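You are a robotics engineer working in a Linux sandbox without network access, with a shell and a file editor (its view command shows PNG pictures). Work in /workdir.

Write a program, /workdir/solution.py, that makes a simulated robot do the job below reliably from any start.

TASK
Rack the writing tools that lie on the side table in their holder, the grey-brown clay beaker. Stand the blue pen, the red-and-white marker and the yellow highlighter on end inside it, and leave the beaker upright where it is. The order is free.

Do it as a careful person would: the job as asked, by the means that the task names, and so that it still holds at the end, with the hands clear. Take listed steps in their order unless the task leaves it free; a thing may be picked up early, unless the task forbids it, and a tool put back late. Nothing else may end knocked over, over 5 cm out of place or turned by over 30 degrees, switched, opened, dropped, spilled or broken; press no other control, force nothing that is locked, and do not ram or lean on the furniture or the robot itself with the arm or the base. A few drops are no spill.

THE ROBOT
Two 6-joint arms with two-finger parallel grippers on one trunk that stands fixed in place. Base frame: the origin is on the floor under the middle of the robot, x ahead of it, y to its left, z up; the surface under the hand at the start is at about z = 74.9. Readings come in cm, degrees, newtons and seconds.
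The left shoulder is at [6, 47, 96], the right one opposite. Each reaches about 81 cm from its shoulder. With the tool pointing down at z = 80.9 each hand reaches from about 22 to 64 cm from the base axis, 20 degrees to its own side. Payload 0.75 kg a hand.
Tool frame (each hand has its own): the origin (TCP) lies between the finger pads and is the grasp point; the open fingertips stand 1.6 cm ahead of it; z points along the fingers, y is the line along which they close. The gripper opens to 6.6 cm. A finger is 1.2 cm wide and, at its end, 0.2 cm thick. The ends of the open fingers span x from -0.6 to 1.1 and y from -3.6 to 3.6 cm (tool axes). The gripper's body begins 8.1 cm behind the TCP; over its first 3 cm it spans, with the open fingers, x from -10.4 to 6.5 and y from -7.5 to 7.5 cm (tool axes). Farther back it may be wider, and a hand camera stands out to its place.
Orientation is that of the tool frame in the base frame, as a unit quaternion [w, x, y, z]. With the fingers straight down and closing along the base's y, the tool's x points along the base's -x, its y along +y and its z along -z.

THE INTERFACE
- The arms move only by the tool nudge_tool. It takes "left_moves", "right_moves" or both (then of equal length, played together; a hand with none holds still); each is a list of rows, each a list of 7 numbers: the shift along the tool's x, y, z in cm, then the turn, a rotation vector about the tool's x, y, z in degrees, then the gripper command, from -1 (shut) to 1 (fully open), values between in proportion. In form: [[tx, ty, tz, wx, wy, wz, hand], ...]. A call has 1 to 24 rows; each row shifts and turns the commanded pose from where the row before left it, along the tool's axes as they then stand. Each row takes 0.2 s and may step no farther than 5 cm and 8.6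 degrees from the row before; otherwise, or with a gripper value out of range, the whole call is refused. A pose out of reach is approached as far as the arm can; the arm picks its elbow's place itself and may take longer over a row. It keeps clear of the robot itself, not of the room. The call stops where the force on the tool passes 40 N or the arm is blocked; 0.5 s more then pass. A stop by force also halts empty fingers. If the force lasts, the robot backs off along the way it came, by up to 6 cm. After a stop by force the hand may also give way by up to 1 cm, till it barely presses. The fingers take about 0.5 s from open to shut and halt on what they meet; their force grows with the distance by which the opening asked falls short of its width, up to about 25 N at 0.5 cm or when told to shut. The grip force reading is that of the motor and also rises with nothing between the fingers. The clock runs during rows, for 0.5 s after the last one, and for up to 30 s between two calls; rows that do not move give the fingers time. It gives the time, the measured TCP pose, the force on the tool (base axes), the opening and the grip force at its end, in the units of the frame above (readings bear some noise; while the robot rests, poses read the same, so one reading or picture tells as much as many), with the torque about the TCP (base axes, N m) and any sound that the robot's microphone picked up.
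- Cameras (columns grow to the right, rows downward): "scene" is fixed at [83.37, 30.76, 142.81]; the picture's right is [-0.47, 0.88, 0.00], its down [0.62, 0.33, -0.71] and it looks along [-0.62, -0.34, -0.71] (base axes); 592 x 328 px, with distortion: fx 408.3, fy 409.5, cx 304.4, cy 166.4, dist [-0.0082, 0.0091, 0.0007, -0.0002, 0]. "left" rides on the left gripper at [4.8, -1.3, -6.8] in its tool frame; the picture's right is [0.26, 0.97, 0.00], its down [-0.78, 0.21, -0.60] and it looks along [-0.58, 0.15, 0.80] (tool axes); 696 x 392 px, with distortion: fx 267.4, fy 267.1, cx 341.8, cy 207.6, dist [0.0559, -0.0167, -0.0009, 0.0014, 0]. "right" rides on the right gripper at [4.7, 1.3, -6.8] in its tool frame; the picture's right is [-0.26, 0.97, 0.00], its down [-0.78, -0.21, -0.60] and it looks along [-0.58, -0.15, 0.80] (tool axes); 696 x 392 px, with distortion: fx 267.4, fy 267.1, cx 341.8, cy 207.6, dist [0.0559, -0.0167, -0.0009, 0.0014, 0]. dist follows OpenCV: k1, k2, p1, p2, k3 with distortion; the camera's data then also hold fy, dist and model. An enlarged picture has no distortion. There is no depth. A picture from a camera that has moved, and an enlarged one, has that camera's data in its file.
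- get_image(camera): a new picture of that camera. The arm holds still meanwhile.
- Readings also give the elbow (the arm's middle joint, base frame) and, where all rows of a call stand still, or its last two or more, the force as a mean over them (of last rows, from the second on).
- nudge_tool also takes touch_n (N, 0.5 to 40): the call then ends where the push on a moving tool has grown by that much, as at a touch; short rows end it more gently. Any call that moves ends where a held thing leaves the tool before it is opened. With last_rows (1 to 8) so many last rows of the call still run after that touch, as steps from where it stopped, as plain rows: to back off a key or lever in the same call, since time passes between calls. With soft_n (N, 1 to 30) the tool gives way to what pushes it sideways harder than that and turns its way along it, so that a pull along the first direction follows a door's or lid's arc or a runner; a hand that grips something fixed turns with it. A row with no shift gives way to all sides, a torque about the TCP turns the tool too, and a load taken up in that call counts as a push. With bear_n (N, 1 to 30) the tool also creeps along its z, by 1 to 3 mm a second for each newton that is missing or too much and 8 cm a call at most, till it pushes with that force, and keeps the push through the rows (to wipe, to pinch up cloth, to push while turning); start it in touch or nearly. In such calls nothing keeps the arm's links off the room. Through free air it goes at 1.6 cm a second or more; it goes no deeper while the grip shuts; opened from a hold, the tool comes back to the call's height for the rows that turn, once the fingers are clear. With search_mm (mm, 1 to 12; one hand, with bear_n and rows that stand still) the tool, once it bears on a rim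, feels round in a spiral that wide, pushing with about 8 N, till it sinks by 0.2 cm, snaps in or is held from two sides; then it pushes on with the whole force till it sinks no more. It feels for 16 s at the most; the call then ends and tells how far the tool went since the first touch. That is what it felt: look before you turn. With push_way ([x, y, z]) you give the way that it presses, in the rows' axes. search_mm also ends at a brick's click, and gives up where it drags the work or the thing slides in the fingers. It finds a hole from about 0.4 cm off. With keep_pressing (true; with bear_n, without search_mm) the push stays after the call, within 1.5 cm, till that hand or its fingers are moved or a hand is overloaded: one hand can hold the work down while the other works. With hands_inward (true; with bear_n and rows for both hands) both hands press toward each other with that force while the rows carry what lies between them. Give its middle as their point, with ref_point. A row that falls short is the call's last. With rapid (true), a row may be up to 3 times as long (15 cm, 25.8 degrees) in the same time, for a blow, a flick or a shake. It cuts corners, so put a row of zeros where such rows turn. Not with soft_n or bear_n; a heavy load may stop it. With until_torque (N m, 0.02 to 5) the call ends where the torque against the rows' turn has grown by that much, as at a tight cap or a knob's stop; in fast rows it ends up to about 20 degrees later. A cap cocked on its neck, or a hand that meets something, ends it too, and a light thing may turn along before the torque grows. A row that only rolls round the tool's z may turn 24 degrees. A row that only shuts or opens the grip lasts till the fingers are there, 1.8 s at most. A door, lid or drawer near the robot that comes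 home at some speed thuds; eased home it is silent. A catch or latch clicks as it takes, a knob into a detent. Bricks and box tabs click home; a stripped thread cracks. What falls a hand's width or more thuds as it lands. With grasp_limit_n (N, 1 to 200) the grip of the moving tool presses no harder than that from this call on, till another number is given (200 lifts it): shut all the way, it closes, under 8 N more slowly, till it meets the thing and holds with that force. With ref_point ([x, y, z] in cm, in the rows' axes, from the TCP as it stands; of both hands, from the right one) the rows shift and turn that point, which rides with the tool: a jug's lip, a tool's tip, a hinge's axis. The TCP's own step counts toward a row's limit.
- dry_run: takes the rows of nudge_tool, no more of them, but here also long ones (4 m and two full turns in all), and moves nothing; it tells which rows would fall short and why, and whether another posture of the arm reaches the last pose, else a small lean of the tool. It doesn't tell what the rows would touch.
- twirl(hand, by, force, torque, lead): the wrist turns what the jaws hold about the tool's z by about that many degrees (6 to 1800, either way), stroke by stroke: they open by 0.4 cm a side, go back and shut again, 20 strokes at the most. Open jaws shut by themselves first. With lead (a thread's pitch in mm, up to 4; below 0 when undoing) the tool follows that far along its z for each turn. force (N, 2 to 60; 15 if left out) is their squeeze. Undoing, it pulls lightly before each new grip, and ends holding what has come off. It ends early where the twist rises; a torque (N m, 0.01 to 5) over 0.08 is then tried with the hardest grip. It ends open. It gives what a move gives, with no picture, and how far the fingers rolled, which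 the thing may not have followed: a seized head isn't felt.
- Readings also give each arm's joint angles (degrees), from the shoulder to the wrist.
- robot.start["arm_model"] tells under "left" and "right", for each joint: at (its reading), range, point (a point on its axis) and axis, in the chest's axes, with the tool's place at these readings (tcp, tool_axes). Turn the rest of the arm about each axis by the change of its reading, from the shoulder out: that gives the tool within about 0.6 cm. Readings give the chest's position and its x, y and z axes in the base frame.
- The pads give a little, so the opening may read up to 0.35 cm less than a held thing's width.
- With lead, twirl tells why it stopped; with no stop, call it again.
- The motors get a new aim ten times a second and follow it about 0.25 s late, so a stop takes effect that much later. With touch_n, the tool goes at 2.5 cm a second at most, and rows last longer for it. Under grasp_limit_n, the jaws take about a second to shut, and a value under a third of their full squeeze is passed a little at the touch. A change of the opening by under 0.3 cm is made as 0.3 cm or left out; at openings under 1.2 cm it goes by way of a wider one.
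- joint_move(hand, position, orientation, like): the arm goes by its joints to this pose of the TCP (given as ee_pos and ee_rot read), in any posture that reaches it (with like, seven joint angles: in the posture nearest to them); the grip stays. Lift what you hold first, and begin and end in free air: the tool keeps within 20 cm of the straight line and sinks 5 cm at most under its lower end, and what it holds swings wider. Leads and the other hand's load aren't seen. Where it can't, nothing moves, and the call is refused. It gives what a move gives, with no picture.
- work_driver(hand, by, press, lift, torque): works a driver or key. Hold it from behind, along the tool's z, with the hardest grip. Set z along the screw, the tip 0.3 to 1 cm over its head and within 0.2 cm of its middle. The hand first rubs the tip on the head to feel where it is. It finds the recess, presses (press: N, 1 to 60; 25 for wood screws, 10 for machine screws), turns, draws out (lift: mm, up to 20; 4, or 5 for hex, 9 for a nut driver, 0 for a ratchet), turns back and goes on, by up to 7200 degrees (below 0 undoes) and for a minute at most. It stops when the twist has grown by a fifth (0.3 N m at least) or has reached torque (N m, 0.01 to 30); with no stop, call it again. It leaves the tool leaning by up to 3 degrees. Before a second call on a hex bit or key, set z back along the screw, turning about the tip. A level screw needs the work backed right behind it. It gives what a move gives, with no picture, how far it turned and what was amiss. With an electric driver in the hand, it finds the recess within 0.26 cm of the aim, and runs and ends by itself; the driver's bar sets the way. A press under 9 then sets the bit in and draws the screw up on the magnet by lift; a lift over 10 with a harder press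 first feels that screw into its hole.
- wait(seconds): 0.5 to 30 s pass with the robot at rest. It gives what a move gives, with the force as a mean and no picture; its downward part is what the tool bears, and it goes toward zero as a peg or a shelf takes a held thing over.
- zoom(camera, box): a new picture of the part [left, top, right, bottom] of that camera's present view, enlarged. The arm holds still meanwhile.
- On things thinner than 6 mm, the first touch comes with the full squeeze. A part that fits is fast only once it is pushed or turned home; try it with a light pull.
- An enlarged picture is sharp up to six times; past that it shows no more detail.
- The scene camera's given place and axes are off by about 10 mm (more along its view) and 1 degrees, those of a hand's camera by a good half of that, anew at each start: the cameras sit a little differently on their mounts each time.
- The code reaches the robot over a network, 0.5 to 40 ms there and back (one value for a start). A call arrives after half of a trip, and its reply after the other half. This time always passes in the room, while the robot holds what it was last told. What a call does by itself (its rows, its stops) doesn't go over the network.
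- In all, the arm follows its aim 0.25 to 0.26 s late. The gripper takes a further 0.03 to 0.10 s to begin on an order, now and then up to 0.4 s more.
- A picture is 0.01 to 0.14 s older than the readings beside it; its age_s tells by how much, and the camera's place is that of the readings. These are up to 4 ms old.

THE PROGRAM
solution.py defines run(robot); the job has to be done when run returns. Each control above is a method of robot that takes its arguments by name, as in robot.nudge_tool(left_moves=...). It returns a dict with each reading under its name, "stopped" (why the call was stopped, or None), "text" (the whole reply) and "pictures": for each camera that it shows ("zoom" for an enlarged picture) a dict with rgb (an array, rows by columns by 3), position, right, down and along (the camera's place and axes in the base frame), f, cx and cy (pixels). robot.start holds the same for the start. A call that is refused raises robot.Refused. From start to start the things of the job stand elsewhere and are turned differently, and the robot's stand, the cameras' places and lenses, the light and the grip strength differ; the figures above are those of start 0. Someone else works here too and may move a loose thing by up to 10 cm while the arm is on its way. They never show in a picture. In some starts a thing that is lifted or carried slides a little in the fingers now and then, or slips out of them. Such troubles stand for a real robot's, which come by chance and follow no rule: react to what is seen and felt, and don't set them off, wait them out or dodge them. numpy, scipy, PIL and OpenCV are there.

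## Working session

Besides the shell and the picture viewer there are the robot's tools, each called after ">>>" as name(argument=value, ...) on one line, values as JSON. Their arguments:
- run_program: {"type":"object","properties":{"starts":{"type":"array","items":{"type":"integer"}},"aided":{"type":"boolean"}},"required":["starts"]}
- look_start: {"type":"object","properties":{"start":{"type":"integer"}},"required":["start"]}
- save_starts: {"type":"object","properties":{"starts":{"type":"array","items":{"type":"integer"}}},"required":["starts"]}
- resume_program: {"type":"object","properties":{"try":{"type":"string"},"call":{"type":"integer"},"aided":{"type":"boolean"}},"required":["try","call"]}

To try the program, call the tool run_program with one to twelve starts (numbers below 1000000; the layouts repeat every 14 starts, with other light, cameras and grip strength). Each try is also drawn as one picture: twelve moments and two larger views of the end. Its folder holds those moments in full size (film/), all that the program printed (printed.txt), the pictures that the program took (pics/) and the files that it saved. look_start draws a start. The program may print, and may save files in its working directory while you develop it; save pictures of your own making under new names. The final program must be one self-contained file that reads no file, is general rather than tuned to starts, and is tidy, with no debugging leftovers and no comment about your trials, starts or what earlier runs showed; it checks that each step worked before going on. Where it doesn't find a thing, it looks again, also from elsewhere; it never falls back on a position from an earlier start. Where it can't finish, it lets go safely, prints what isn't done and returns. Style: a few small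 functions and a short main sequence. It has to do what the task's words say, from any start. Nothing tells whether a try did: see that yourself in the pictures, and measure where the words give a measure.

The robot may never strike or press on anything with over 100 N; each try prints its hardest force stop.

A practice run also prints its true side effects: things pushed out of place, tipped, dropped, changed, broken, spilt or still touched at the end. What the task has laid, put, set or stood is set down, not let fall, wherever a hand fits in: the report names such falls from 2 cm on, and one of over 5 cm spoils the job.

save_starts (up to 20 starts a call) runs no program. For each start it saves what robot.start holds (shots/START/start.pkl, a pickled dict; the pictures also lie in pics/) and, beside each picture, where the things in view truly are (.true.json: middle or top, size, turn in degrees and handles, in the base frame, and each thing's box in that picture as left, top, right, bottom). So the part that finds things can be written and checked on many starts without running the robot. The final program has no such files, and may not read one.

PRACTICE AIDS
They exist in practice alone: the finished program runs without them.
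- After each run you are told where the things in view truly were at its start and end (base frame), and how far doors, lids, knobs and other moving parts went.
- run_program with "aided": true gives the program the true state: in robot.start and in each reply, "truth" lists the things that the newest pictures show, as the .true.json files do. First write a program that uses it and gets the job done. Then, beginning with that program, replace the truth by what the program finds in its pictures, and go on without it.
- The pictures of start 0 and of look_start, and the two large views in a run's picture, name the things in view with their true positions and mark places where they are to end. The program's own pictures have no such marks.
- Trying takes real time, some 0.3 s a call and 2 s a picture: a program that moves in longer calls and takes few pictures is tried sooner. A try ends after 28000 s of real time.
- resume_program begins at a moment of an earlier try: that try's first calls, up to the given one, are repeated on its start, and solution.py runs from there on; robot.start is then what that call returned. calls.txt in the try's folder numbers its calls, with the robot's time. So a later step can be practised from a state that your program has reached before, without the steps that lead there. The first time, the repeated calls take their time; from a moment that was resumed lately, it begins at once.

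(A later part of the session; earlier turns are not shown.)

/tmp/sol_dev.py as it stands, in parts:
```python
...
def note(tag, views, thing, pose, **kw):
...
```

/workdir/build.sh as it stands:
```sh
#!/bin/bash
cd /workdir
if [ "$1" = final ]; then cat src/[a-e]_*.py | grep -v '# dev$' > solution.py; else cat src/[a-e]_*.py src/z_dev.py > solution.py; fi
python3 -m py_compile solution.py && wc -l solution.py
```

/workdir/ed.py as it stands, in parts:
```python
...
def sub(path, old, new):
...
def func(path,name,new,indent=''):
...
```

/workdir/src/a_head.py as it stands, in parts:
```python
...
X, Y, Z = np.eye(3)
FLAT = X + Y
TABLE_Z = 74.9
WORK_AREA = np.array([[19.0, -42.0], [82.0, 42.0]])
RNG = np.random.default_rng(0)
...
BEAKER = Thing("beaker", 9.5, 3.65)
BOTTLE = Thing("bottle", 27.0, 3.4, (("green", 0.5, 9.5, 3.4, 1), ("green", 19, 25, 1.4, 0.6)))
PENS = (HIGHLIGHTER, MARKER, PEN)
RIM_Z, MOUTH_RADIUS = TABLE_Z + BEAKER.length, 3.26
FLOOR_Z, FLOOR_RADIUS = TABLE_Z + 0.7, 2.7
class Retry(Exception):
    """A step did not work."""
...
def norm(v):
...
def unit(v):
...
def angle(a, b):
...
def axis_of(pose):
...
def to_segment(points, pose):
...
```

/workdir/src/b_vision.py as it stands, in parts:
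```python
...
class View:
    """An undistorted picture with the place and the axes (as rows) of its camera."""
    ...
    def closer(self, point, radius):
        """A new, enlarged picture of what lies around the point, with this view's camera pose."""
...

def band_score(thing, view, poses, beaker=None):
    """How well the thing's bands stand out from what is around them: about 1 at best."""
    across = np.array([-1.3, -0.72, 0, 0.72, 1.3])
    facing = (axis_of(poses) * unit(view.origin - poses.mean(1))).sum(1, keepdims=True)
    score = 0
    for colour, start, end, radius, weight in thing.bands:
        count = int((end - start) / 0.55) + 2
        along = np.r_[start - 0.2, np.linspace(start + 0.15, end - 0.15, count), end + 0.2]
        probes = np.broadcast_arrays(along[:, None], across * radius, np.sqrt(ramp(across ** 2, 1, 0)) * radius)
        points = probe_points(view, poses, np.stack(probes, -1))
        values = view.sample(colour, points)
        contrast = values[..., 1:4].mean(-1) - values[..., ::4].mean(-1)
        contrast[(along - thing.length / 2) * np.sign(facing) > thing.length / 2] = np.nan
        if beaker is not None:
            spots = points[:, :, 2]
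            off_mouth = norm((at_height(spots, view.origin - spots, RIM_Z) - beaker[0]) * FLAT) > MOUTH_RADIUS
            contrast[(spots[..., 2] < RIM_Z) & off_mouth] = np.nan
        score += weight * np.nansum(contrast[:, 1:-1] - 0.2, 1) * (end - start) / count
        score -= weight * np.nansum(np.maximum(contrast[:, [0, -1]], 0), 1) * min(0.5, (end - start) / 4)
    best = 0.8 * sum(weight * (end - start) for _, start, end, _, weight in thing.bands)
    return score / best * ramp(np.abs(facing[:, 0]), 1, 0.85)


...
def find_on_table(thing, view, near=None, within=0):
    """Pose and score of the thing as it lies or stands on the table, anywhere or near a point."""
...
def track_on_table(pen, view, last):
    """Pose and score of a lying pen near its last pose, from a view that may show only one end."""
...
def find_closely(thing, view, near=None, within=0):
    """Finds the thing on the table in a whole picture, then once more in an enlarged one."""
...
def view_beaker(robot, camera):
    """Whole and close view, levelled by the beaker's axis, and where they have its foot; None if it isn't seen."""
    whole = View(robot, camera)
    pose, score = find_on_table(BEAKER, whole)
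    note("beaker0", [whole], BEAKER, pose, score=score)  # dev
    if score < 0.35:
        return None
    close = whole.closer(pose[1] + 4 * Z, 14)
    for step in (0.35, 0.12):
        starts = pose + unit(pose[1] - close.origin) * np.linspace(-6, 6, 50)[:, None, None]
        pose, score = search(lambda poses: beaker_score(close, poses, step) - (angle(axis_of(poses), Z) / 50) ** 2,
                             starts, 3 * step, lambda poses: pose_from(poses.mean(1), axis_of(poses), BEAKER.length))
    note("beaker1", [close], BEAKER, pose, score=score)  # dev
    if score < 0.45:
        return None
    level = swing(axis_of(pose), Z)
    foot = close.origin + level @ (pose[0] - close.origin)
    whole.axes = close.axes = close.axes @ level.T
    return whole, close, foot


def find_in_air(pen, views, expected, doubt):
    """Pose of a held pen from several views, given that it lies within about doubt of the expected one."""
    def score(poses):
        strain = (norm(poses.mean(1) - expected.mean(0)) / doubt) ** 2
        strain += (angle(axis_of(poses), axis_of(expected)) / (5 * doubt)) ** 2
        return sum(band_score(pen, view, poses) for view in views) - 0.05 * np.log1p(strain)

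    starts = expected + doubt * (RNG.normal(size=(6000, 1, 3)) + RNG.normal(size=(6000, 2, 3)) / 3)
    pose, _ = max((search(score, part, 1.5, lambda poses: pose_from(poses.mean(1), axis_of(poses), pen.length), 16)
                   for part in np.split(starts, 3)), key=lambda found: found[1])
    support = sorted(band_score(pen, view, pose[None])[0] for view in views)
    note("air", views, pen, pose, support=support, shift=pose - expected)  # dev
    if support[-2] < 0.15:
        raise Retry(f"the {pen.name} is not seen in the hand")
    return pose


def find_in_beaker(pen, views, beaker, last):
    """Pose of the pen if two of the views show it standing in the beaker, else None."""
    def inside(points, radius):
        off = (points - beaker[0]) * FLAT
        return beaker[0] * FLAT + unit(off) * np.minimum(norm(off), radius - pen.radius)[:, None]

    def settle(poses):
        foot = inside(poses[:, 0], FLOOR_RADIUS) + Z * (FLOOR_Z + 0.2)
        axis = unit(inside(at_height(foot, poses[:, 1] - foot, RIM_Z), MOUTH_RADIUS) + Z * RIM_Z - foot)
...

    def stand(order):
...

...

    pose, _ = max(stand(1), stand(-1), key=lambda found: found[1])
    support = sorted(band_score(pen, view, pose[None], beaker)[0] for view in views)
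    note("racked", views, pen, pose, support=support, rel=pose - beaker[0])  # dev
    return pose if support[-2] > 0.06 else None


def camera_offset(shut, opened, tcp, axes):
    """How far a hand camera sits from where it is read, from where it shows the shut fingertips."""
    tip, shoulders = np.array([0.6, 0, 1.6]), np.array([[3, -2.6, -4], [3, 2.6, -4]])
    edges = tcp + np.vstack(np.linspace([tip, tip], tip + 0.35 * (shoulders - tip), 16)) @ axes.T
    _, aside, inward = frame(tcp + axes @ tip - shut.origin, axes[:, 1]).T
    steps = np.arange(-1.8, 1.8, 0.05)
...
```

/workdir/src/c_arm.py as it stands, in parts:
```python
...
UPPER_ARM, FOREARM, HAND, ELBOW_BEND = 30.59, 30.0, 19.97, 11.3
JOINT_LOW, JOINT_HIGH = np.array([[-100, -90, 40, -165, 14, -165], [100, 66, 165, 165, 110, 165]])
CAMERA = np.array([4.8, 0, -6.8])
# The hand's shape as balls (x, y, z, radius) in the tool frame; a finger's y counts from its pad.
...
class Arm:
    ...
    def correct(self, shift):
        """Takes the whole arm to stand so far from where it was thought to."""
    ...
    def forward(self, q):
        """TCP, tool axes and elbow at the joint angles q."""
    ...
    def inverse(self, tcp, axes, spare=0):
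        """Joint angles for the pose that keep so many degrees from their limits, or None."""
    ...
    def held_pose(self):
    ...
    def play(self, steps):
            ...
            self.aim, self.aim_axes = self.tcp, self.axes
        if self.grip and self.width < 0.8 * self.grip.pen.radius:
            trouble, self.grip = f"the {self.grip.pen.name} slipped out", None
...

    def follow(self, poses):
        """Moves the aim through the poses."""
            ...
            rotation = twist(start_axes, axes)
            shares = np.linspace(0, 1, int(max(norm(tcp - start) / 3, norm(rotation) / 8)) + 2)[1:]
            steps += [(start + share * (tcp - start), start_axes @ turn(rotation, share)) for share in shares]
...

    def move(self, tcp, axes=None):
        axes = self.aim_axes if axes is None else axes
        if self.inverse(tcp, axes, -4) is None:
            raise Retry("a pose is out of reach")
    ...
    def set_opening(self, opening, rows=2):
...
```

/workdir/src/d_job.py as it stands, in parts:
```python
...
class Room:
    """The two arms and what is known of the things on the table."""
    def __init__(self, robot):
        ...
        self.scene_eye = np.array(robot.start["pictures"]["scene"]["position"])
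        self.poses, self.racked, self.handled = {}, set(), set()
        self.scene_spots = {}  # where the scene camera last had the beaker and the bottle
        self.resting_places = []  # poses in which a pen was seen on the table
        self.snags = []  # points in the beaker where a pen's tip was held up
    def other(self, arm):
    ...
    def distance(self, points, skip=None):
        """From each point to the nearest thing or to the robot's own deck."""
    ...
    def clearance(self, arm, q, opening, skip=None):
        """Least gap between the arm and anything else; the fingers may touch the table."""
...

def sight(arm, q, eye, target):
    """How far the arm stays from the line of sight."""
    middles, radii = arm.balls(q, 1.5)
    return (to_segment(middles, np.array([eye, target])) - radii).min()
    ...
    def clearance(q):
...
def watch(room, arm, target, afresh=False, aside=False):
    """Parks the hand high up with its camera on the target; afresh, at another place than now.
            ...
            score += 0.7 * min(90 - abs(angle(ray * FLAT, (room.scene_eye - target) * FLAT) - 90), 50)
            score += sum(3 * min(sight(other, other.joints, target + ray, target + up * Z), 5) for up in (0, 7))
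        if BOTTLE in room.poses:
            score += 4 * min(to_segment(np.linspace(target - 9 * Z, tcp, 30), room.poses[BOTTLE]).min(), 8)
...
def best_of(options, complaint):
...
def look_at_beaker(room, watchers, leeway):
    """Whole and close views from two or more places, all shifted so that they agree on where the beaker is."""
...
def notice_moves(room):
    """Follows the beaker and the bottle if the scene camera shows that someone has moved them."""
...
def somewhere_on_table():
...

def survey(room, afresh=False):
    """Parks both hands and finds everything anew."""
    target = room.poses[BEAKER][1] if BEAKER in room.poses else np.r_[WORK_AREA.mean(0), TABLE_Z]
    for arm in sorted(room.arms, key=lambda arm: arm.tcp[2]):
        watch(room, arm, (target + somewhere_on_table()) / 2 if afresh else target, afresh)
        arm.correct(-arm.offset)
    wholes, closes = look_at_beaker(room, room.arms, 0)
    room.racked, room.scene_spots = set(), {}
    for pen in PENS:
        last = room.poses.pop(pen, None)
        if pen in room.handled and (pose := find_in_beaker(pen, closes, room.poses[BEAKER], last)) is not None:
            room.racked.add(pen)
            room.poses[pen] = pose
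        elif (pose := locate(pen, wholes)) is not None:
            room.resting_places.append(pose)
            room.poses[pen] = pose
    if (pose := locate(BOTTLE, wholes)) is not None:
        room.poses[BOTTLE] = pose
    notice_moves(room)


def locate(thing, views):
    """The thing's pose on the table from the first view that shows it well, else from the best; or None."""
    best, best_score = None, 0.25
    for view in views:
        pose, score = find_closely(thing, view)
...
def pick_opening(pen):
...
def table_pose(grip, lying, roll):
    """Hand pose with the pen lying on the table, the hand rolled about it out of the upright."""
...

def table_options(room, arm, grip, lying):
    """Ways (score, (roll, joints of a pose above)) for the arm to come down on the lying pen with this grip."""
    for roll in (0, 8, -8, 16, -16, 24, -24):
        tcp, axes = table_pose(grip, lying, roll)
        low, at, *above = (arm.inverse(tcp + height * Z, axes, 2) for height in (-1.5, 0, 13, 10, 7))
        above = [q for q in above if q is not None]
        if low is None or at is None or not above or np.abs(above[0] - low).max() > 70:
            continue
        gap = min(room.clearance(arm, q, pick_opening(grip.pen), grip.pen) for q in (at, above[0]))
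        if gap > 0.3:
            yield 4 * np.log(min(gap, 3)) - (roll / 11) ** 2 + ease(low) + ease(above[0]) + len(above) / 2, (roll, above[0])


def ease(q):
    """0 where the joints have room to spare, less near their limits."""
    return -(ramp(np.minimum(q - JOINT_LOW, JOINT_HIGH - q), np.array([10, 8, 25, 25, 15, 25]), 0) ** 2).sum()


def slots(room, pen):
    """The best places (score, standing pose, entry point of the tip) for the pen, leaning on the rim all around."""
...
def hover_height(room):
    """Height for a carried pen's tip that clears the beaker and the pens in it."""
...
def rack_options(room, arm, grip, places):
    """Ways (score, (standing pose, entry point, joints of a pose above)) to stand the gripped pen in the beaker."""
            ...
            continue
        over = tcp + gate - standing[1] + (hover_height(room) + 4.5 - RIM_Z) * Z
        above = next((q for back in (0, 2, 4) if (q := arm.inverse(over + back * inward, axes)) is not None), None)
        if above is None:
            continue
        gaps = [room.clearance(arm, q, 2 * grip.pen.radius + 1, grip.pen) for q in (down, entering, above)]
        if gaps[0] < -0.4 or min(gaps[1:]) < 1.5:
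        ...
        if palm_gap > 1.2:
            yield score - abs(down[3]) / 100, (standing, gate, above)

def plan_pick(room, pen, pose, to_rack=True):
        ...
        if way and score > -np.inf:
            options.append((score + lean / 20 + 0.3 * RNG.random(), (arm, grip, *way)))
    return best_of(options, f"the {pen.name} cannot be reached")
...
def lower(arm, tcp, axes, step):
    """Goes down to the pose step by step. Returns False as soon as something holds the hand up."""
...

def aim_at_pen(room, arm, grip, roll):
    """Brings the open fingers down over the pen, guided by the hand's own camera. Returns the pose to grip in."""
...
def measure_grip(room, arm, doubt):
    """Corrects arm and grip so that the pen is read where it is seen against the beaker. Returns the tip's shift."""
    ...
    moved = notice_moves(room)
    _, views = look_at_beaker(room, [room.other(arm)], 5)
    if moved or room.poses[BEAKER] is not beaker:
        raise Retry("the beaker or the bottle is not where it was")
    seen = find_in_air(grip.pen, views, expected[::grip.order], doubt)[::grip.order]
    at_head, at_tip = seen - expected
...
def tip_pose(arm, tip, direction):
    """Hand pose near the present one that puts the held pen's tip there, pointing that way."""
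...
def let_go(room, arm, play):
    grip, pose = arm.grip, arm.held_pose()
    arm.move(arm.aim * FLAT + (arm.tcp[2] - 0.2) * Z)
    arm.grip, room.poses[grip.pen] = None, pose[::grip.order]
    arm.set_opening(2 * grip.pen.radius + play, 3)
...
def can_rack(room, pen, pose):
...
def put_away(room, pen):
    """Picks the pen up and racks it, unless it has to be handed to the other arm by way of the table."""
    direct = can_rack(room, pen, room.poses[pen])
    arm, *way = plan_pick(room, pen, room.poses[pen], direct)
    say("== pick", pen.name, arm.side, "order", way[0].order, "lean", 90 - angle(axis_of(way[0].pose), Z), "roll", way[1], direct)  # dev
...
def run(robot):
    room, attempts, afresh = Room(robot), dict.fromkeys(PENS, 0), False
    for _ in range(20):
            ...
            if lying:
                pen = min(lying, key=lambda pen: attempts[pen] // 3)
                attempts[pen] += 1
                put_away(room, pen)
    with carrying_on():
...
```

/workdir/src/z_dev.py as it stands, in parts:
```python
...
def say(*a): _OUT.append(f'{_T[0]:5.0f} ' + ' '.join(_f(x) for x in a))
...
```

View /workdir/pics/a.png

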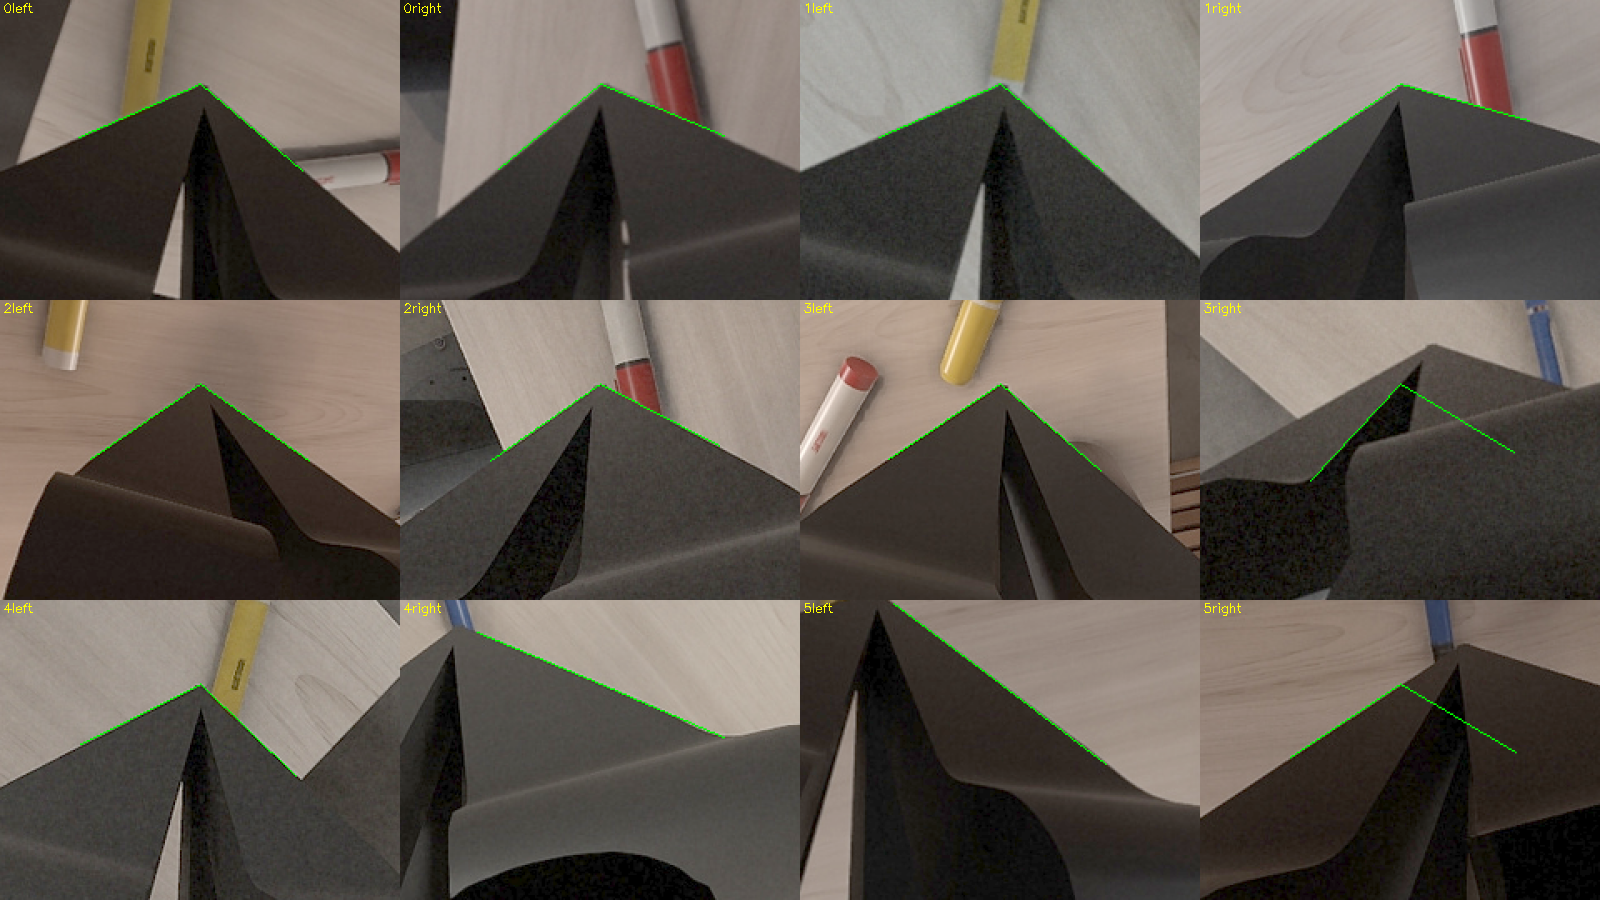

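```bash
cd /workdir && python3 - <<'EOF'
from ed import *
sub(B,'''    tip, shoulders = np.array([0.6, 0, 1.6]), np.array([[3, -2.6, -4], [3, 2.6, -4]])
    edges = tcp + np.vstack(np.linspace([tip, tip], tip + 0.35 * (shoulders - tip), 16)) @ axes.T
''','''    tip = np.array([0.65, 0, 1.6])
    edges = tcp + np.vstack(np.linspace([tip, tip], tip + [[0.3, -0.68, -1.5], [0.3, 0.68, -1.5]], 16)) @ axes.T
''')
sub(B,'''def band_score(thing, view, poses, beaker=None):
    """How well the thing's bands stand out from what is around them: about 1 at best."""''','''def band_score(thing, view, poses, beaker=None, floor=-1):
    """How well the thing's bands stand out from what is around them: about 1 at best.

    Parts inside the beaker count only where they show in its mouth; with floor 0, hidden parts cost nothing.
    """''')
sub(B,'''np.nansum(contrast[:, 1:-1] - 0.2, 1)''','''np.nansum(np.maximum(contrast[:, 1:-1] - 0.2, floor), 1)''')
sub(B,'''close = whole.closer(pose[1] + 4 * Z, 14)''','''close = whole.closer(pose[1] - Z, 11)''')
sub(B,'''    support = sorted(band_score(pen, view, pose[None])[0] for view in views)''','''    support = sorted(band_score(pen, view, pose[None], floor=0)[0] for view in views)''')
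sub(B,'''support[-2] < 0.15''','''support[-2] < 0.1 or support[-1] < 0.3''')
sub(B,'''    """Pose of the pen if two of the views show it standing in the beaker, else None."""''','''    """The pen's likeliest pose standing in the beaker, and the sum of the views' support for it."""''')
sub(B,'''    support = sorted(band_score(pen, view, pose[None], beaker)[0] for view in views)''','''    support = [band_score(pen, view, pose[None], beaker, floor=0)[0] for view in views]''')
sub(B,'''    return pose if support[-2] > 0.06 else None''','''    return pose, sum(support)''')

sub(C,'''JOINT_LOW, JOINT_HIGH = np.array([[-100, -90, 40, -165, 14, -165], [100, 66, 165, 165, 110, 165]])
''','''JOINT_LOW, JOINT_HIGH = np.array([[-100, -90, 41, -160, 16, -156], [100, 66, 165, 160, 112, 156]])
JOINT_RESERVE = np.array([20, 3.5, 8, 14, 11, 18])  # beyond those limits, kept for corrections
''')
sub(C,'''        if self.grip and self.width < 0.8 * self.grip.pen.radius:''','''        if self.grip and (self.width < 0.8 * self.grip.pen.radius or "left the tool" in reply["text"]):''')
sub(C,'''self.inverse(tcp, axes, -4) is None''','''self.inverse(tcp, axes, -JOINT_RESERVE) is None''')
func(C,'steer','''
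    def steer(self, tcp, axes, drop=0):
        """Moves down to the pose, making up for the way that the soft joints trail the aim.

        The hand sags on a level move, so any shift to the side is made drop cm higher up.
        """
        aim = tcp + 0.7 * (self.aim - self.tcp) * FLAT - 0.6 * Z
        if drop:
            self.move(self.within_reach(aim, drop * Z, axes), axes)
        self.move(aim, axes)
''','    ')
func(C,'rise','''
    def within_reach(self, tcp, up, axes):
        """The point so far up from tcp, lowered or drawn toward the shoulder as far as the reach demands."""
        inward = unit((self.shoulder - tcp) * FLAT)
        points = (tcp + share * up + back * inward for share in (1, 0.7, 0.4) for back in (0, 0.5, 1, 2, 4))
        return next((point for point in points if self.inverse(point, axes, -JOINT_RESERVE / 2) is not None), tcp)

    def rise(self, height, direction=Z):
        self.move(self.within_reach(self.aim, height * direction, self.aim_axes))
''','    ')

func(D,'travel','''
def free_way(room, arm, start, goal):
    """Joint angles, a few degrees apart, that lead to the goal with as much room as can be found."""
    at_ends = np.array([room.leeway(arm, start), room.leeway(arm, goal)]) - 0.5
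    for spread in np.linspace(0, 50, 500):
        via = (start + goal) / 2 + spread * RNG.normal(size=6) * [0.5, 0.6, 0.6, 1, 0.6, 1]
        via = np.clip(via, JOINT_LOW, JOINT_HIGH)
        path = np.vstack([np.linspace(a, b, int(abs(a - b).max() / 4) + 2)[1:] for a, b in ((start, via), (via, goal))])
        needed = np.minimum((at_ends + abs(path[:, None] - [start, goal]).max(2) / 15).min(1), 6 - spread / 15)
        if all(room.leeway(arm, q) > need for q, need in zip(path, needed)):
            say("  travel", arm.side, "spread", spread, "steps", len(path), at_ends)  # dev
            return np.vstack([start, path])
    raise Retry(f"no free way for the {arm.side} arm")


def keep_over_table(room, arm, path):
    """Bends the way of a carried pen down and toward the middle of the things, away from the table's edges."""
    middle = np.mean([pose.mean(0) for pose in room.poses.values()], 0) * FLAT + TABLE_Z * Z
    for _, i, way in itertools.product(range(25), range(1, len(path) - 1), (FLAT, Z)):
        tcp, axes, _ = arm.forward(path[i])
        q = arm.inverse(tcp + unit((middle - tcp - axes @ arm.grip.pose.mean(0)) * way), axes)
        if q is not None and abs(q - path[[i - 1, i + 1]]).max() < 6 and room.leeway(arm, q) > 6:
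            path[i] = q


def travel(room, arm, goal):
    """Takes the arm, and what it holds, to the joint angles."""
    start = arm.inverse(arm.aim, arm.aim_axes, -JOINT_RESERVE)
    path = free_way(room, arm, arm.joints if start is None else start, goal)
    if arm.grip:
        say("  way0", np.array([(lambda t, a, _: t + a @ arm.grip.pose.mean(0))(*arm.forward(q)) for q in path[::len(path) // 8 + 1]]).round())  # dev
        keep_over_table(room, arm, path)
        say("  way1", np.array([(lambda t, a, _: t + a @ arm.grip.pose.mean(0))(*arm.forward(q)) for q in path[::len(path) // 8 + 1]]).round())  # dev
    arm.follow([arm.forward(q)[:2] for q in path[1:]])
    if abs(arm.joints - goal).max() > 25:
        arm.aim, arm.aim_axes = arm.tcp, arm.axes
        raise Retry(f"the {arm.side} arm did not arrive")
''')
sub(D,'''

def sight(arm''','''
    def leeway(self, arm, q):
        """Least gap around the arm on its way, with its fingertips and what it holds."""
        tcp, axes, _ = arm.forward(q)
        load = tcp + (np.linspace(*arm.grip.pose, 8) if arm.grip else 1.6 * Z[None]) @ axes.T
        return min(self.clearance(arm, q, arm.opening), self.distance(load).min() - 1, load[:, 2].min() - TABLE_Z)


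def sight(arm''')
sub(D,'''            score += sum(3 * min(sight(other, other.joints, target + ray, target + up * Z), 5) for up in (0, 7))
''','''            for point in target, *np.linspace(*other.held_pose(), 3)[1:]:
                score += 4 * min(sight(other, other.joints, target + ray, point), 4)
''')
func(D,'survey','''
def survey(room, afresh=False):
    """Parks both hands and finds everything anew."""
    target = room.poses[BEAKER][1] if BEAKER in room.poses else np.r_[WORK_AREA.mean(0), TABLE_Z]
    for arm in sorted(room.arms, key=lambda arm: arm.tcp[2]):
        watch(room, arm, (target + somewhere_on_table()) / 2 if afresh else target, afresh)
        arm.correct(-arm.offset)
    wholes, closes = look_at_beaker(room, room.arms, 0)
    room.racked, room.scene_spots = set(), {}
    for pen in PENS:
        last = room.poses.pop(pen, None)
        pose, lying = locate(pen, wholes, room.poses[BEAKER])
        if pen in room.handled:
            inside, standing = find_in_beaker(pen, closes, room.poses[BEAKER], last)
            say("  verdict", pen.name, "standing", standing, "lying", lying)  # dev
            if standing > max(0.2, 0.7 * lying):
                pose = inside
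                room.racked.add(pen)
        if pose is not None:
            room.poses[pen] = pose
            room.resting_places += [pose] * (pen not in room.racked)
    if (pose := locate(BOTTLE, wholes, room.poses[BEAKER])[0]) is not None:
        room.poses[BOTTLE] = pose
    notice_moves(room)
''')
func(D,'locate','''
def locate(thing, views, beaker):
    """The thing's pose on the table, or None, and the summed score of the views that agree on it."""
    found = []
    for view in views:
        pose, score = find_closely(thing, view)
        note("locate", [view], thing, pose, score=score)  # dev
        if score > 0.25 and to_segment(beaker[0], pose) > 3:
            found.append((pose, score))
    found.sort(key=lambda one: -one[1])
    totals = [sum(score for other, score in found if norm((other - pose).mean(0)) < 4) for pose, _ in found]
    return (found[np.argmax(totals)][0], max(totals)) if found else (None, 0)
''')
func(D,'table_options','''
def table_options(room, arm, grip, lying):
    """Ways (score, (roll, joints of a pose above)) for the arm to come down on the lying pen with this grip."""
    along = axis_of(lying)
    for roll in (0, 8, -8, 16, -16, 24, -24):
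        tcp, axes = table_pose(grip, lying, roll)
        up = unit(np.cross(axes[:, 1], along)) + along * max(0.45 - axes[:, 2] @ along, 0)  # keeps the pen in view
        low, at = arm.inverse(tcp - 1.5 * Z, axes), arm.inverse(tcp, axes)
        above = [q for height in (13, 10, 7) if (q := arm.inverse(tcp + height * up, axes)) is not None]
        if low is None or at is None or not above or abs(above[0] - low).max() > 70:
            continue
        gap = min(min(room.clearance(arm, q, pick_opening(grip.pen), grip.pen) for q in (at, above[-1])),
                  room.clearance(arm, above[0], 6.6, grip.pen) - 2)
        if gap > 0.3:
            score = 4 * np.log(min(gap, 4)) - (roll / 11) ** 2 + ease(low) + ease(above[0]) + len(above) / 2
            yield score, (roll, above[0])
''')
sub(D,'''        over = tcp + gate - standing[1] + (hover_height(room) + 4.5 - RIM_Z) * Z
        above = next((q for back in (0, 2, 4) if (q := arm.inverse(over + back * inward, axes)) is not None), None)
        if above is None:
            continue
''','''        over = tcp + gate - standing[1] + (hover_height(room) - RIM_Z) * Z
        above = [q for back in (0, 2, 4) if (q := arm.inverse(over + 5.5 * Z + back * inward, axes)) is not None]
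        if not above or arm.inverse(over + Z, axes) is None:
            continue
''')
sub(D,'''for q in (down, entering, above)]''','''for q in (down, entering, above[0])]''')
sub(D,'''            yield score - abs(down[3]) / 100, (standing, gate, above)''','''            yield score + len(above) / 2 - abs(down[3]) / 100, (standing, gate, above[0])''')
sub(D,'''            options.append((score + lean / 20 + 0.3 * RNG.random(), (arm, grip, *way)))''','''            options.append((score + lean / 20 + room.attempts[pen] * RNG.random(), (arm, grip, *way)))''')
sub(D,'''        self.poses, self.racked, self.handled = {}, set(), set()
''','''        self.poses, self.racked, self.handled = {}, set(), set()
        self.attempts = dict.fromkeys(PENS, 0)
''')
sub(D,'''    room, attempts, afresh = Room(robot), dict.fromkeys(PENS, 0), False''','''    room, afresh = Room(robot), False''')
sub(D,'''                pen = min(lying, key=lambda pen: attempts[pen] // 3)
                attempts[pen] += 1
                put_away(room, pen)''','''                put_away(room, min(lying, key=lambda pen: room.attempts[pen] // 3))''')
sub(D,'''    direct = can_rack(room, pen, room.poses[pen])
''','''    room.attempts[pen] += 1
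    direct = can_rack(room, pen, room.poses[pen])
''')
sub(D,'''room.attempts[pen] * RNG.random()''','''(room.attempts[pen] - 1) * RNG.random()''')
func(D,'aim_at_pen','''
def check_pen(room, grip, view):
    """The pen's pose as the hand's camera has it; raises Retry if it is not where the grip was planned for."""
    pen, planned = grip.pen, room.poses[grip.pen]
    seen, score = find_on_table(pen, view, planned.mean(0), 12)
    if score < 0.5:
        seen, score = track_on_table(pen, view, planned)
    note("hover", [view], pen, seen, score=score, shift=seen - planned)  # dev
    same = 1 if angle(axis_of(seen), axis_of(planned)) < 90 else -1
    if score < 0.1 or norm(seen[::same] - planned).max() > 6 or angle(axis_of(seen[::same]), axis_of(planned)) > 22:
        raise Retry(f"the {pen.name} is not where it was")
    grip.order *= same
    return seen


def aim_at_pen(room, arm, grip, roll):
    """Brings the open fingers down over the pen, guided by the hand's own camera. Returns the pose to grip in."""
    pen = grip.pen
    shut = View(room.robot, arm.side)
    arm.set_opening(6.6)
    view = View(room.robot, arm.side)
    mount = camera_offset(shut, view, arm.tcp, arm.axes)
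    view.origin += mount
    seen = check_pen(room, grip, view)
    if notice_moves(room):
        raise Retry("the beaker or the bottle is not where it was")
    arm.correct((room.poses[pen] - seen).mean(0))
    seen += arm.offset
    arm.set_opening(pick_opening(pen))
    for height in (4.5, 2.5, 2.5, 2.5):
        tcp, axes = table_pose(grip, seen[::grip.order], roll)
        arm.steer(tcp + height * Z, axes, drop=3)
        view = View(room.robot, arm.side)
        view.origin += mount + arm.offset
        seen, score = track_on_table(pen, view, seen)
        tcp, axes = table_pose(grip, seen[::grip.order], roll)
        note("hover", [view], pen, seen, score=score, off=tcp - arm.tcp)  # dev
        if score < 0.05:
            break
        if height < 3 and norm((tcp - arm.tcp) * FLAT) < 0.8:
            return tcp, axes
    raise Retry(f"the {pen.name} is not under the fingers")
''')
sub(D,'''    _, views = look_at_beaker(room, [room.other(arm)], 5)''','''    wholes, _ = look_at_beaker(room, [room.other(arm)], 5)''')
sub(D,'''    seen = find_in_air(grip.pen, views,''','''    views = [whole.closer(expected.mean(0), 9 + 2 * doubt) for whole in wholes]
    seen = find_in_air(grip.pen, views,''')
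func(D,'rack','''
def enter_beaker(room, arm, gate, direction):
    """Brings the held pen's tip over its entry point, checked in the pictures, and down into the beaker's mouth."""
    measure_grip(room, arm, 2.0)
    for _ in range(5):
        arm.steer(*tip_pose(arm, gate * FLAT + (hover_height(room) + 1.3) * Z, direction), drop=3.5)
        measure_grip(room, arm, 0.8)
        say("  off gate", arm.held_pose()[1] - gate, angle(axis_of(arm.held_pose()), direction))  # dev
        if norm((arm.held_pose()[1] - gate) * FLAT) < 0.45:
            break
    else:
        raise Retry(f"the {arm.grip.pen.name} does not come to rest over the beaker")
    return lower(arm, *tip_pose(arm, gate - 0.5 * Z, direction), 1.5) and measure_grip(room, arm, 0.6) < 1.2


def rack(room, arm):
    """Stands the held pen in the beaker and lets go."""
    pen = arm.grip.pen
    notice_moves(room)
    standing, gate, above = best_of(list(rack_options(room, arm, arm.grip, slots(room, pen))),
                                    f"no way into the beaker for the {pen.name}")
    direction = axis_of(standing)
    say(" rack", pen.name, standing - room.poses[BEAKER][0], "gate", gate - room.poses[BEAKER][0], "above", above)  # dev
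    travel(room, arm, above)
    watch(room, room.other(arm), room.poses[BEAKER][1])
    if enter_beaker(room, arm, gate, direction):
        lower(arm, *tip_pose(arm, standing[1], direction), 1.0)
    say("  bottom", arm.held_pose() - standing)  # dev
    note("release", [View(room.robot, c).closer(room.poses[BEAKER][1], 12) for c in ("scene", room.other(arm).side)], pen, arm.held_pose(), rel=arm.held_pose() - room.poses[BEAKER][0])  # dev
    if arm.held_pose()[1, 2] > FLOOR_Z + 1.5:
        room.snags.append(arm.held_pose()[1])
        raise Retry(f"the {pen.name} met something on its way into the beaker")
    let_go(room, arm, 1.2)
    arm.rise(8, -direction)
    note("left", [View(room.robot, c).closer(room.poses[BEAKER][1], 12) for c in ("scene", room.other(arm).side)], pen, room.poses[pen])  # dev
    arm.rise(4, Z - arm.aim_axes[:, 2] * FLAT)
''')
sub(D,'''    arm.move(arm.aim * FLAT + (arm.tcp[2] - 0.2) * Z)
    arm.grip,''','''    arm.move(arm.aim * FLAT + (arm.tcp[2] + 0.2) * Z)
    arm.grip,''')
sub(C,'''norm(tcp - start) / 3,''','''norm(tcp - start) / (2 if self.grip else 3),''')
EOF
./build.sh
```

```text
1104 solution.py
```

>>> run_program(starts=[0,2,3,5,6,7,8,9,10,11,12,13], aided=true)

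```text
start 0: the program ran to its end; ended at 293 s after 361 calls; force stops 0; side effects: none; picture: runs/011_start0/film.png
truly, at the start (base frame, cm): pen middle [40.5, -8.5, 75.4], turned -173.0 degrees; clay beaker middle [54.2, 8.2, 79.6], turned 111.0 degrees; marker pen middle [36.6, 3.2, 75.8], turned -66.0 degrees; highlighter middle [40.4, 16.3, 75.7], turned 11.0 degrees; lid middle [60.9, -13.2, 101.2], turned -20.0 degrees; glass water bottle middle [60.9, -13.2, 88.3], turned -20.0 degrees
truly, at the end (base frame, cm): pen middle [56.3, 6.7, 82.6], turned -44.0 degrees; clay beaker middle [54.2, 8.2, 79.6], turned 111.0 degrees; marker pen middle [53.7, 10.2, 82.3], turned -49.0 degrees; highlighter middle [52.6, 7.1, 81.7], turned 31.0 degrees; lid middle [60.9, -13.2, 101.2], turned -20.0 degrees; glass water bottle middle [60.9, -13.2, 88.3], turned -20.0 degrees
solution.py:105: RuntimeWarning: divide by zero encountered in divide
  return point + direction * ((z - point[..., 2]) / direction[..., 2])[..., None]
solution.py:105: RuntimeWarning: invalid value encountered in multiply
  return point + direction * ((z - point[..., 2]) / direction[..., 2])[..., None]
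Setback: the pen slipped out.
The pen, the marker and the highlighter stand in the beaker.

start 2: the program ran to its end; ended at 240 s after 319 calls; force stops 0; side effects: none; picture: runs/011_start2/film.png
truly, at the start (base frame, cm): pen middle [48.5, -18.4, 75.4], turned -74.0 degrees; clay beaker middle [49.6, 4.5, 79.6], turned 125.0 degrees; marker pen middle [40.0, -2.5, 75.8], turned -98.0 degrees; highlighter middle [62.4, 13.9, 75.7], turned -5.0 degrees; lid middle [69.5, -12.2, 101.2], turned -20.0 degrees
truly, at the end (base frame, cm): pen middle [47.9, 2.6, 82.6], turned -105.0 degrees; clay beaker middle [49.6, 4.5, 79.6], turned 125.0 degrees; marker pen middle [50.8, 2.6, 82.3], turned -40.0 degrees; highlighter middle [49.9, 6.3, 81.7], turned -92.0 degrees; lid middle [69.5, -12.2, 101.2], turned -20.0 degrees
The pen, the marker and the highlighter stand in the beaker.

start 3: the program ran to its end; ended at 793 s after 831 calls; force stops 0; side effects: none; picture: runs/011_start3/film.png
truly, at the start (base frame, cm): pen middle [45.5, -11.0, 75.4], turned 53.0 degrees; clay beaker middle [49.6, 18.5, 79.6], turned -64.0 degrees; marker pen middle [43.4, 4.4, 75.8], turned -47.0 degrees; highlighter middle [35.7, 17.2, 75.7], turned -35.0 degrees; lid middle [65.9, -8.5, 101.2], turned -20.0 degrees; glass water bottle middle [65.9, -8.5, 88.3], turned -20.0 degrees
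truly, at the end (base frame, cm): pen middle [45.5, -11.0, 75.4], turned 53.0 degrees; clay beaker middle [49.6, 18.5, 79.6], turned -64.0 degrees; marker pen middle [47.5, 19.0, 82.3], turned -41.0 degrees; highlighter middle [51.4, 19.0, 81.7], turned 9.0 degrees; lid middle [65.9, -8.5, 101.2], turned -20.0 degrees; glass water bottle middle [65.9, -8.5, 88.3], turned -20.0 degrees
Setback: a pose is out of reach.
Setback: a pose is out of reach.
Setback: a pose is out of reach.
Setback: a pose is out of reach.
Setback: a pose is out of reach.
Setback: a pose is out of reach.
Setback: a pose is out of reach.
Setback: a pose is out of reach.
Setback: a pose is out of reach.
Setback: a pose is out of reach.
Setback: a pose is out of reach.
Setback: a pose is out of reach.
Setback: a pose is out of reach.
Setback: a pose is out of reach.
Setback: a pose is out of reach.
Setback: a pose is out of reach.
Setback: a pose is out of reach.
Setback: a pose is out of reach.
Not seen standing in the beaker: pen

start 5: the program ran to its end; ended at 308 s after 370 calls; force stops 0; side effects: none; picture: runs/011_start5/film.png
truly, at the start (base frame, cm): pen middle [50.2, -14.1, 75.4], turned 180.0 degrees; clay beaker middle [57.7, -5.5, 79.6], turned 147.0 degrees; marker pen middle [31.2, -11.9, 75.8], turned -92.0 degrees; highlighter middle [52.1, 10.8, 75.7], turned -15.0 degrees; lid middle [65.2, -22.2, 101.2], turned -20.0 degrees; glass water bottle middle [65.2, -22.2, 88.3], turned -20.0 degrees
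truly, at the end (base frame, cm): pen middle [57.0, -4.5, 81.8], turned 153.0 degrees; clay beaker middle [57.8, -5.3, 79.6], turned 146.0 degrees; marker pen middle [58.5, -3.3, 82.3], turned -58.0 degrees; highlighter middle [58.5, -6.5, 81.4], turned -180.0 degrees; lid middle [65.2, -22.2, 101.2], turned -20.0 degrees; glass water bottle middle [65.2, -22.2, 88.3], turned -20.0 degrees
Setback: the highlighter slipped out.
The pen, the marker and the highlighter stand in the beaker.

start 6: the program ran to its end; ended at 257 s after 322 calls; force stops 0; side effects: none; picture: runs/011_start6/film.png
truly, at the start (base frame, cm): pen middle [38.9, -2.8, 75.4], turned -47.0 degrees; clay beaker middle [61.9, 14.6, 79.6], turned -17.0 degrees; marker pen middle [41.4, 14.2, 75.8], turned -10.0 degrees; highlighter middle [50.0, 25.6, 75.7], turned 6.0 degrees; lid middle [65.9, -1.9, 101.2], turned -20.0 degrees; glass water bottle middle [65.9, -1.9, 88.3], turned -20.0 degrees
truly, at the end (base frame, cm): pen middle [59.8, 16.0, 82.6], turned -28.0 degrees; clay beaker middle [61.9, 14.6, 79.6], turned -17.0 degrees; marker pen middle [63.3, 14.1, 82.0], turned 122.0 degrees; highlighter middle [61.8, 13.0, 81.6], turned 121.0 degrees; lid middle [65.9, -1.9, 101.2], turned -20.0 degrees; glass water bottle middle [65.9, -1.9, 88.3], turned -20.0 degrees
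The pen, the marker and the highlighter stand in the beaker.

start 7: the program ran to its end; ended at 313 s after 387 calls; force stops 0; side effects: none; picture: runs/011_start7/film.png
truly, at the start (base frame, cm): pen middle [31.4, -14.0, 75.4], turned -73.0 degrees; clay beaker middle [55.8, -13.5, 79.6], turned -112.0 degrees; marker pen middle [41.6, -10.3, 75.8], turned 40.0 degrees; highlighter middle [39.5, 6.4, 75.7], turned -112.0 degrees; lid middle [55.9, -24.2, 101.2], turned -20.0 degrees; glass water bottle middle [55.9, -24.2, 88.3], turned -20.0 degrees
truly, at the end (base frame, cm): pen middle [53.6, -13.9, 82.2], turned 146.0 degrees; clay beaker middle [55.6, -13.7, 79.6], turned -108.0 degrees; marker pen middle [57.6, -14.0, 82.3], turned 160.0 degrees; highlighter middle [54.3, -12.5, 81.6], turned 120.0 degrees; lid middle [55.9, -24.2, 101.2], turned -20.0 degrees; glass water bottle middle [55.9, -24.2, 88.3], turned -20.0 degrees
Setback: the marker is not seen in the hand.
Setback: the pen is not seen in the hand.
The pen, the marker and the highlighter stand in the beaker.

start 8: the program ran to its end; ended at 329 s after 392 calls; force stops 1, the hardest at 40 N; side effects: none; picture: runs/011_start8/film.png
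truly, at the start (base frame, cm): pen middle [45.7, -24.9, 75.4], turned 144.0 degrees; clay beaker middle [47.1, 2.3, 79.6], turned -180.0 degrees; marker pen middle [34.7, 5.6, 75.8], turned -84.0 degrees; highlighter middle [45.0, 13.3, 75.7], turned -173.0 degrees; lid middle [62.7, -22.2, 101.2], turned -20.0 degrees; glass water bottle middle [62.7, -22.2, 88.3], turned -20.0 degrees
truly, at the end (base frame, cm): pen middle [45.1, 1.0, 82.5], turned 157.0 degrees; clay beaker middle [47.1, 2.3, 79.6], turned -179.0 degrees; marker pen middle [48.6, 3.7, 82.3], turned -102.0 degrees; highlighter middle [45.3, 2.5, 81.7], turned -7.0 degrees; lid middle [62.7, -22.2, 101.2], turned -20.0 degrees
Setback: the highlighter slipped out.
Setback: stopped in row 1 (right hand): the force on the tool passed its limit at 40 N (the readings are from after the stop); the commanded pose is now the measured one.
The pen, the marker and the highlighter stand in the beaker.

start 9: the program ran to its end; ended at 278 s after 420 calls; force stops 0; side effects: none; picture: runs/011_start9/film.png
truly, at the start (base frame, cm): pen middle [52.7, -17.1, 75.4], turned 94.0 degrees; clay beaker middle [62.8, -3.4, 79.6], turned -31.0 degrees; marker pen middle [35.8, -8.7, 75.8], turned -14.0 degrees; highlighter middle [52.9, 8.9, 75.7], turned 60.0 degrees; lid middle [60.9, -24.9, 101.2], turned -20.0 degrees; glass water bottle middle [60.9, -24.9, 88.3], turned -20.0 degrees
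truly, at the end (base frame, cm): pen middle [61.4, -5.7, 82.6], turned -115.0 degrees; clay beaker middle [62.7, -3.5, 79.6], turned -31.0 degrees; marker pen middle [63.4, -2.1, 82.3], turned 39.0 degrees; highlighter middle [64.0, -4.3, 81.6], turned -25.0 degrees; lid middle [60.9, -24.9, 101.2], turned -20.0 degrees; glass water bottle middle [60.9, -24.9, 88.3], turned -20.0 degrees
Setback: the beaker or the bottle is not where it was.
Setback: the beaker or the bottle is not where it was.
The pen, the marker and the highlighter stand in the beaker.

start 10: the program ran to its end; ended at 454 s after 452 calls; force stops 0; side effects: none; picture: runs/011_start10/film.png
truly, at the start (base frame, cm): pen middle [42.8, -3.1, 75.4], turned 29.0 degrees; clay beaker middle [49.3, 15.1, 79.6], turned 104.0 degrees; marker pen middle [31.1, 2.0, 75.8], turned -67.0 degrees; highlighter middle [40.2, 25.0, 75.7], turned 170.0 degrees; lid middle [55.9, -5.7, 101.2], turned -20.0 degrees; glass water bottle middle [55.9, -5.7, 88.3], turned -20.0 degrees
truly, at the end (base frame, cm): pen middle [49.2, 13.9, 82.3], turned -103.0 degrees; clay beaker middle [48.2, 15.9, 79.6], turned 104.0 degrees; marker pen middle [47.9, 18.1, 82.3], turned -51.0 degrees; highlighter middle [47.1, 14.4, 81.7], turned -129.0 degrees; lid middle [55.9, -5.7, 101.2], turned -20.0 degrees; glass water bottle middle [55.9, -5.7, 88.3], turned -20.0 degrees
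Setback: the beaker or the bottle is not where it was.
Setback: the beaker or the bottle is not where it was.
Setback: the beaker or the bottle is not where it was.
Setback: the beaker or the bottle is not where it was.
The pen, the marker and the highlighter stand in the beaker.

start 11: the program ran to its end; ended at 1064 s after 1321 calls; force stops 0; side effects: none; picture: runs/011_start11/film.png
truly, at the start (base frame, cm): pen middle [45.5, -8.2, 75.4], turned 18.0 degrees; clay beaker middle [46.1, 0.2, 79.6], turned 176.0 degrees; marker pen middle [32.5, 4.7, 75.8], turned -39.0 degrees; highlighter middle [41.7, 17.6, 75.7], turned 24.0 degrees; lid middle [60.9, -23.7, 101.2], turned -20.0 degrees; glass water bottle middle [60.9, -23.7, 88.3], turned -20.0 degrees
truly, at the end (base frame, cm): pen middle [45.7, -2.3, 82.6], turned 100.0 degrees; clay beaker middle [46.1, 0.2, 79.6], turned 175.0 degrees; marker pen middle [37.7, 12.7, 75.7], turned -162.0 degrees; highlighter middle [46.7, -0.4, 81.3], turned -78.0 degrees; lid middle [60.9, -23.7, 101.2], turned -20.0 degrees
Setback: the marker met something on its way into the beaker.
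Setback: the marker met something on its way into the beaker.
Setback: the marker met something on its way into the beaker.
Setback: the marker met something on its way into the beaker.
Setback: the fingers missed the marker.
Setback: the fingers missed the marker.
solution.py:105: RuntimeWarning: divide by zero encountered in divide
  return point + direction * ((z - point[..., 2]) / direction[..., 2])[..., None]
solution.py:105: RuntimeWarning: invalid value encountered in multiply
  return point + direction * ((z - point[..., 2]) / direction[..., 2])[..., None]
Setback: the pen met something on its way into the beaker.
Setback: the fingers missed the marker.
Setback: the fingers missed the marker.
Setback: the fingers missed the marker.
Setback: the fingers missed the marker.
Setback: the fingers missed the marker.
Setback: the fingers missed the marker.
Setback: the fingers missed the marker.
Setback: the fingers missed the marker.
Setback: the fingers missed the marker.
Setback: the fingers missed the marker.
Setback: the fingers missed the marker.
Setback: the marker met something on its way into the beaker.
Setback: the marker met something on its way into the beaker.
Setback: the marker met something on its way into the beaker.
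Setback: the marker met something on its way into the beaker.
Setback: the fingers missed the marker.
Setback: the fingers missed the marker.
Setback: the fingers missed the marker.
Not seen standing in the beaker: marker

start 12: the program ran to its end; ended at 298 s after 394 calls; force stops 0; side effects: none; picture: runs/011_start12/film.png
truly, at the start (base frame, cm): pen middle [39.9, -6.9, 75.4], turned 71.0 degrees; clay beaker middle [43.7, 10.5, 79.6], turned 136.0 degrees; marker pen middle [25.3, 8.7, 75.8], turned -70.0 degrees; highlighter middle [36.9, 22.4, 75.7], turned -135.0 degrees; lid middle [55.9, -5.4, 101.2], turned -20.0 degrees; glass water bottle middle [55.9, -5.4, 88.3], turned -20.0 degrees
truly, at the end (base frame, cm): pen middle [45.4, 8.9, 82.6], turned 163.0 degrees; clay beaker middle [43.7, 10.5, 79.6], turned 136.0 degrees; marker pen middle [43.1, 11.9, 82.2], turned 88.0 degrees; highlighter middle [44.8, 12.0, 81.7], turned -113.0 degrees; lid middle [55.9, -5.4, 101.2], turned -20.0 degrees; glass water bottle middle [55.9, -5.4, 88.3], turned -20.0 degrees
Setback: the beaker or the bottle is not where it was.
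Setback: the beaker or the bottle is not where it was.
Setback: the beaker or the bottle is not where it was.
Setback: the beaker or the bottle is not where it was.
The pen, the marker and the highlighter stand in the beaker.

start 13: the program ran to its end; ended at 304 s after 361 calls; force stops 0; side effects: none; picture: runs/011_start13/film.png
truly, at the start (base frame, cm): pen middle [47.0, -12.5, 75.4], turned 1.0 degrees; clay beaker middle [44.1, 3.0, 79.6], turned 177.0 degrees; marker pen middle [31.1, -2.5, 75.8], turned -99.0 degrees; highlighter middle [43.3, 14.5, 75.7], turned 1.0 degrees; lid middle [60.9, -13.9, 101.2], turned -20.0 degrees; glass water bottle middle [60.9, -13.9, 88.3], turned -20.0 degrees
truly, at the end (base frame, cm): pen middle [45.0, 3.6, 81.7], turned -171.0 degrees; clay beaker middle [44.1, 3.0, 79.6], turned 177.0 degrees; marker pen middle [45.8, 2.3, 82.2], turned -56.0 degrees; highlighter middle [42.6, 1.9, 81.7], turned 16.0 degrees; lid middle [60.9, -13.9, 101.2], turned -20.0 degrees
Setback: the fingers missed the marker.
The pen, the marker and the highlighter stand in the beaker.
```

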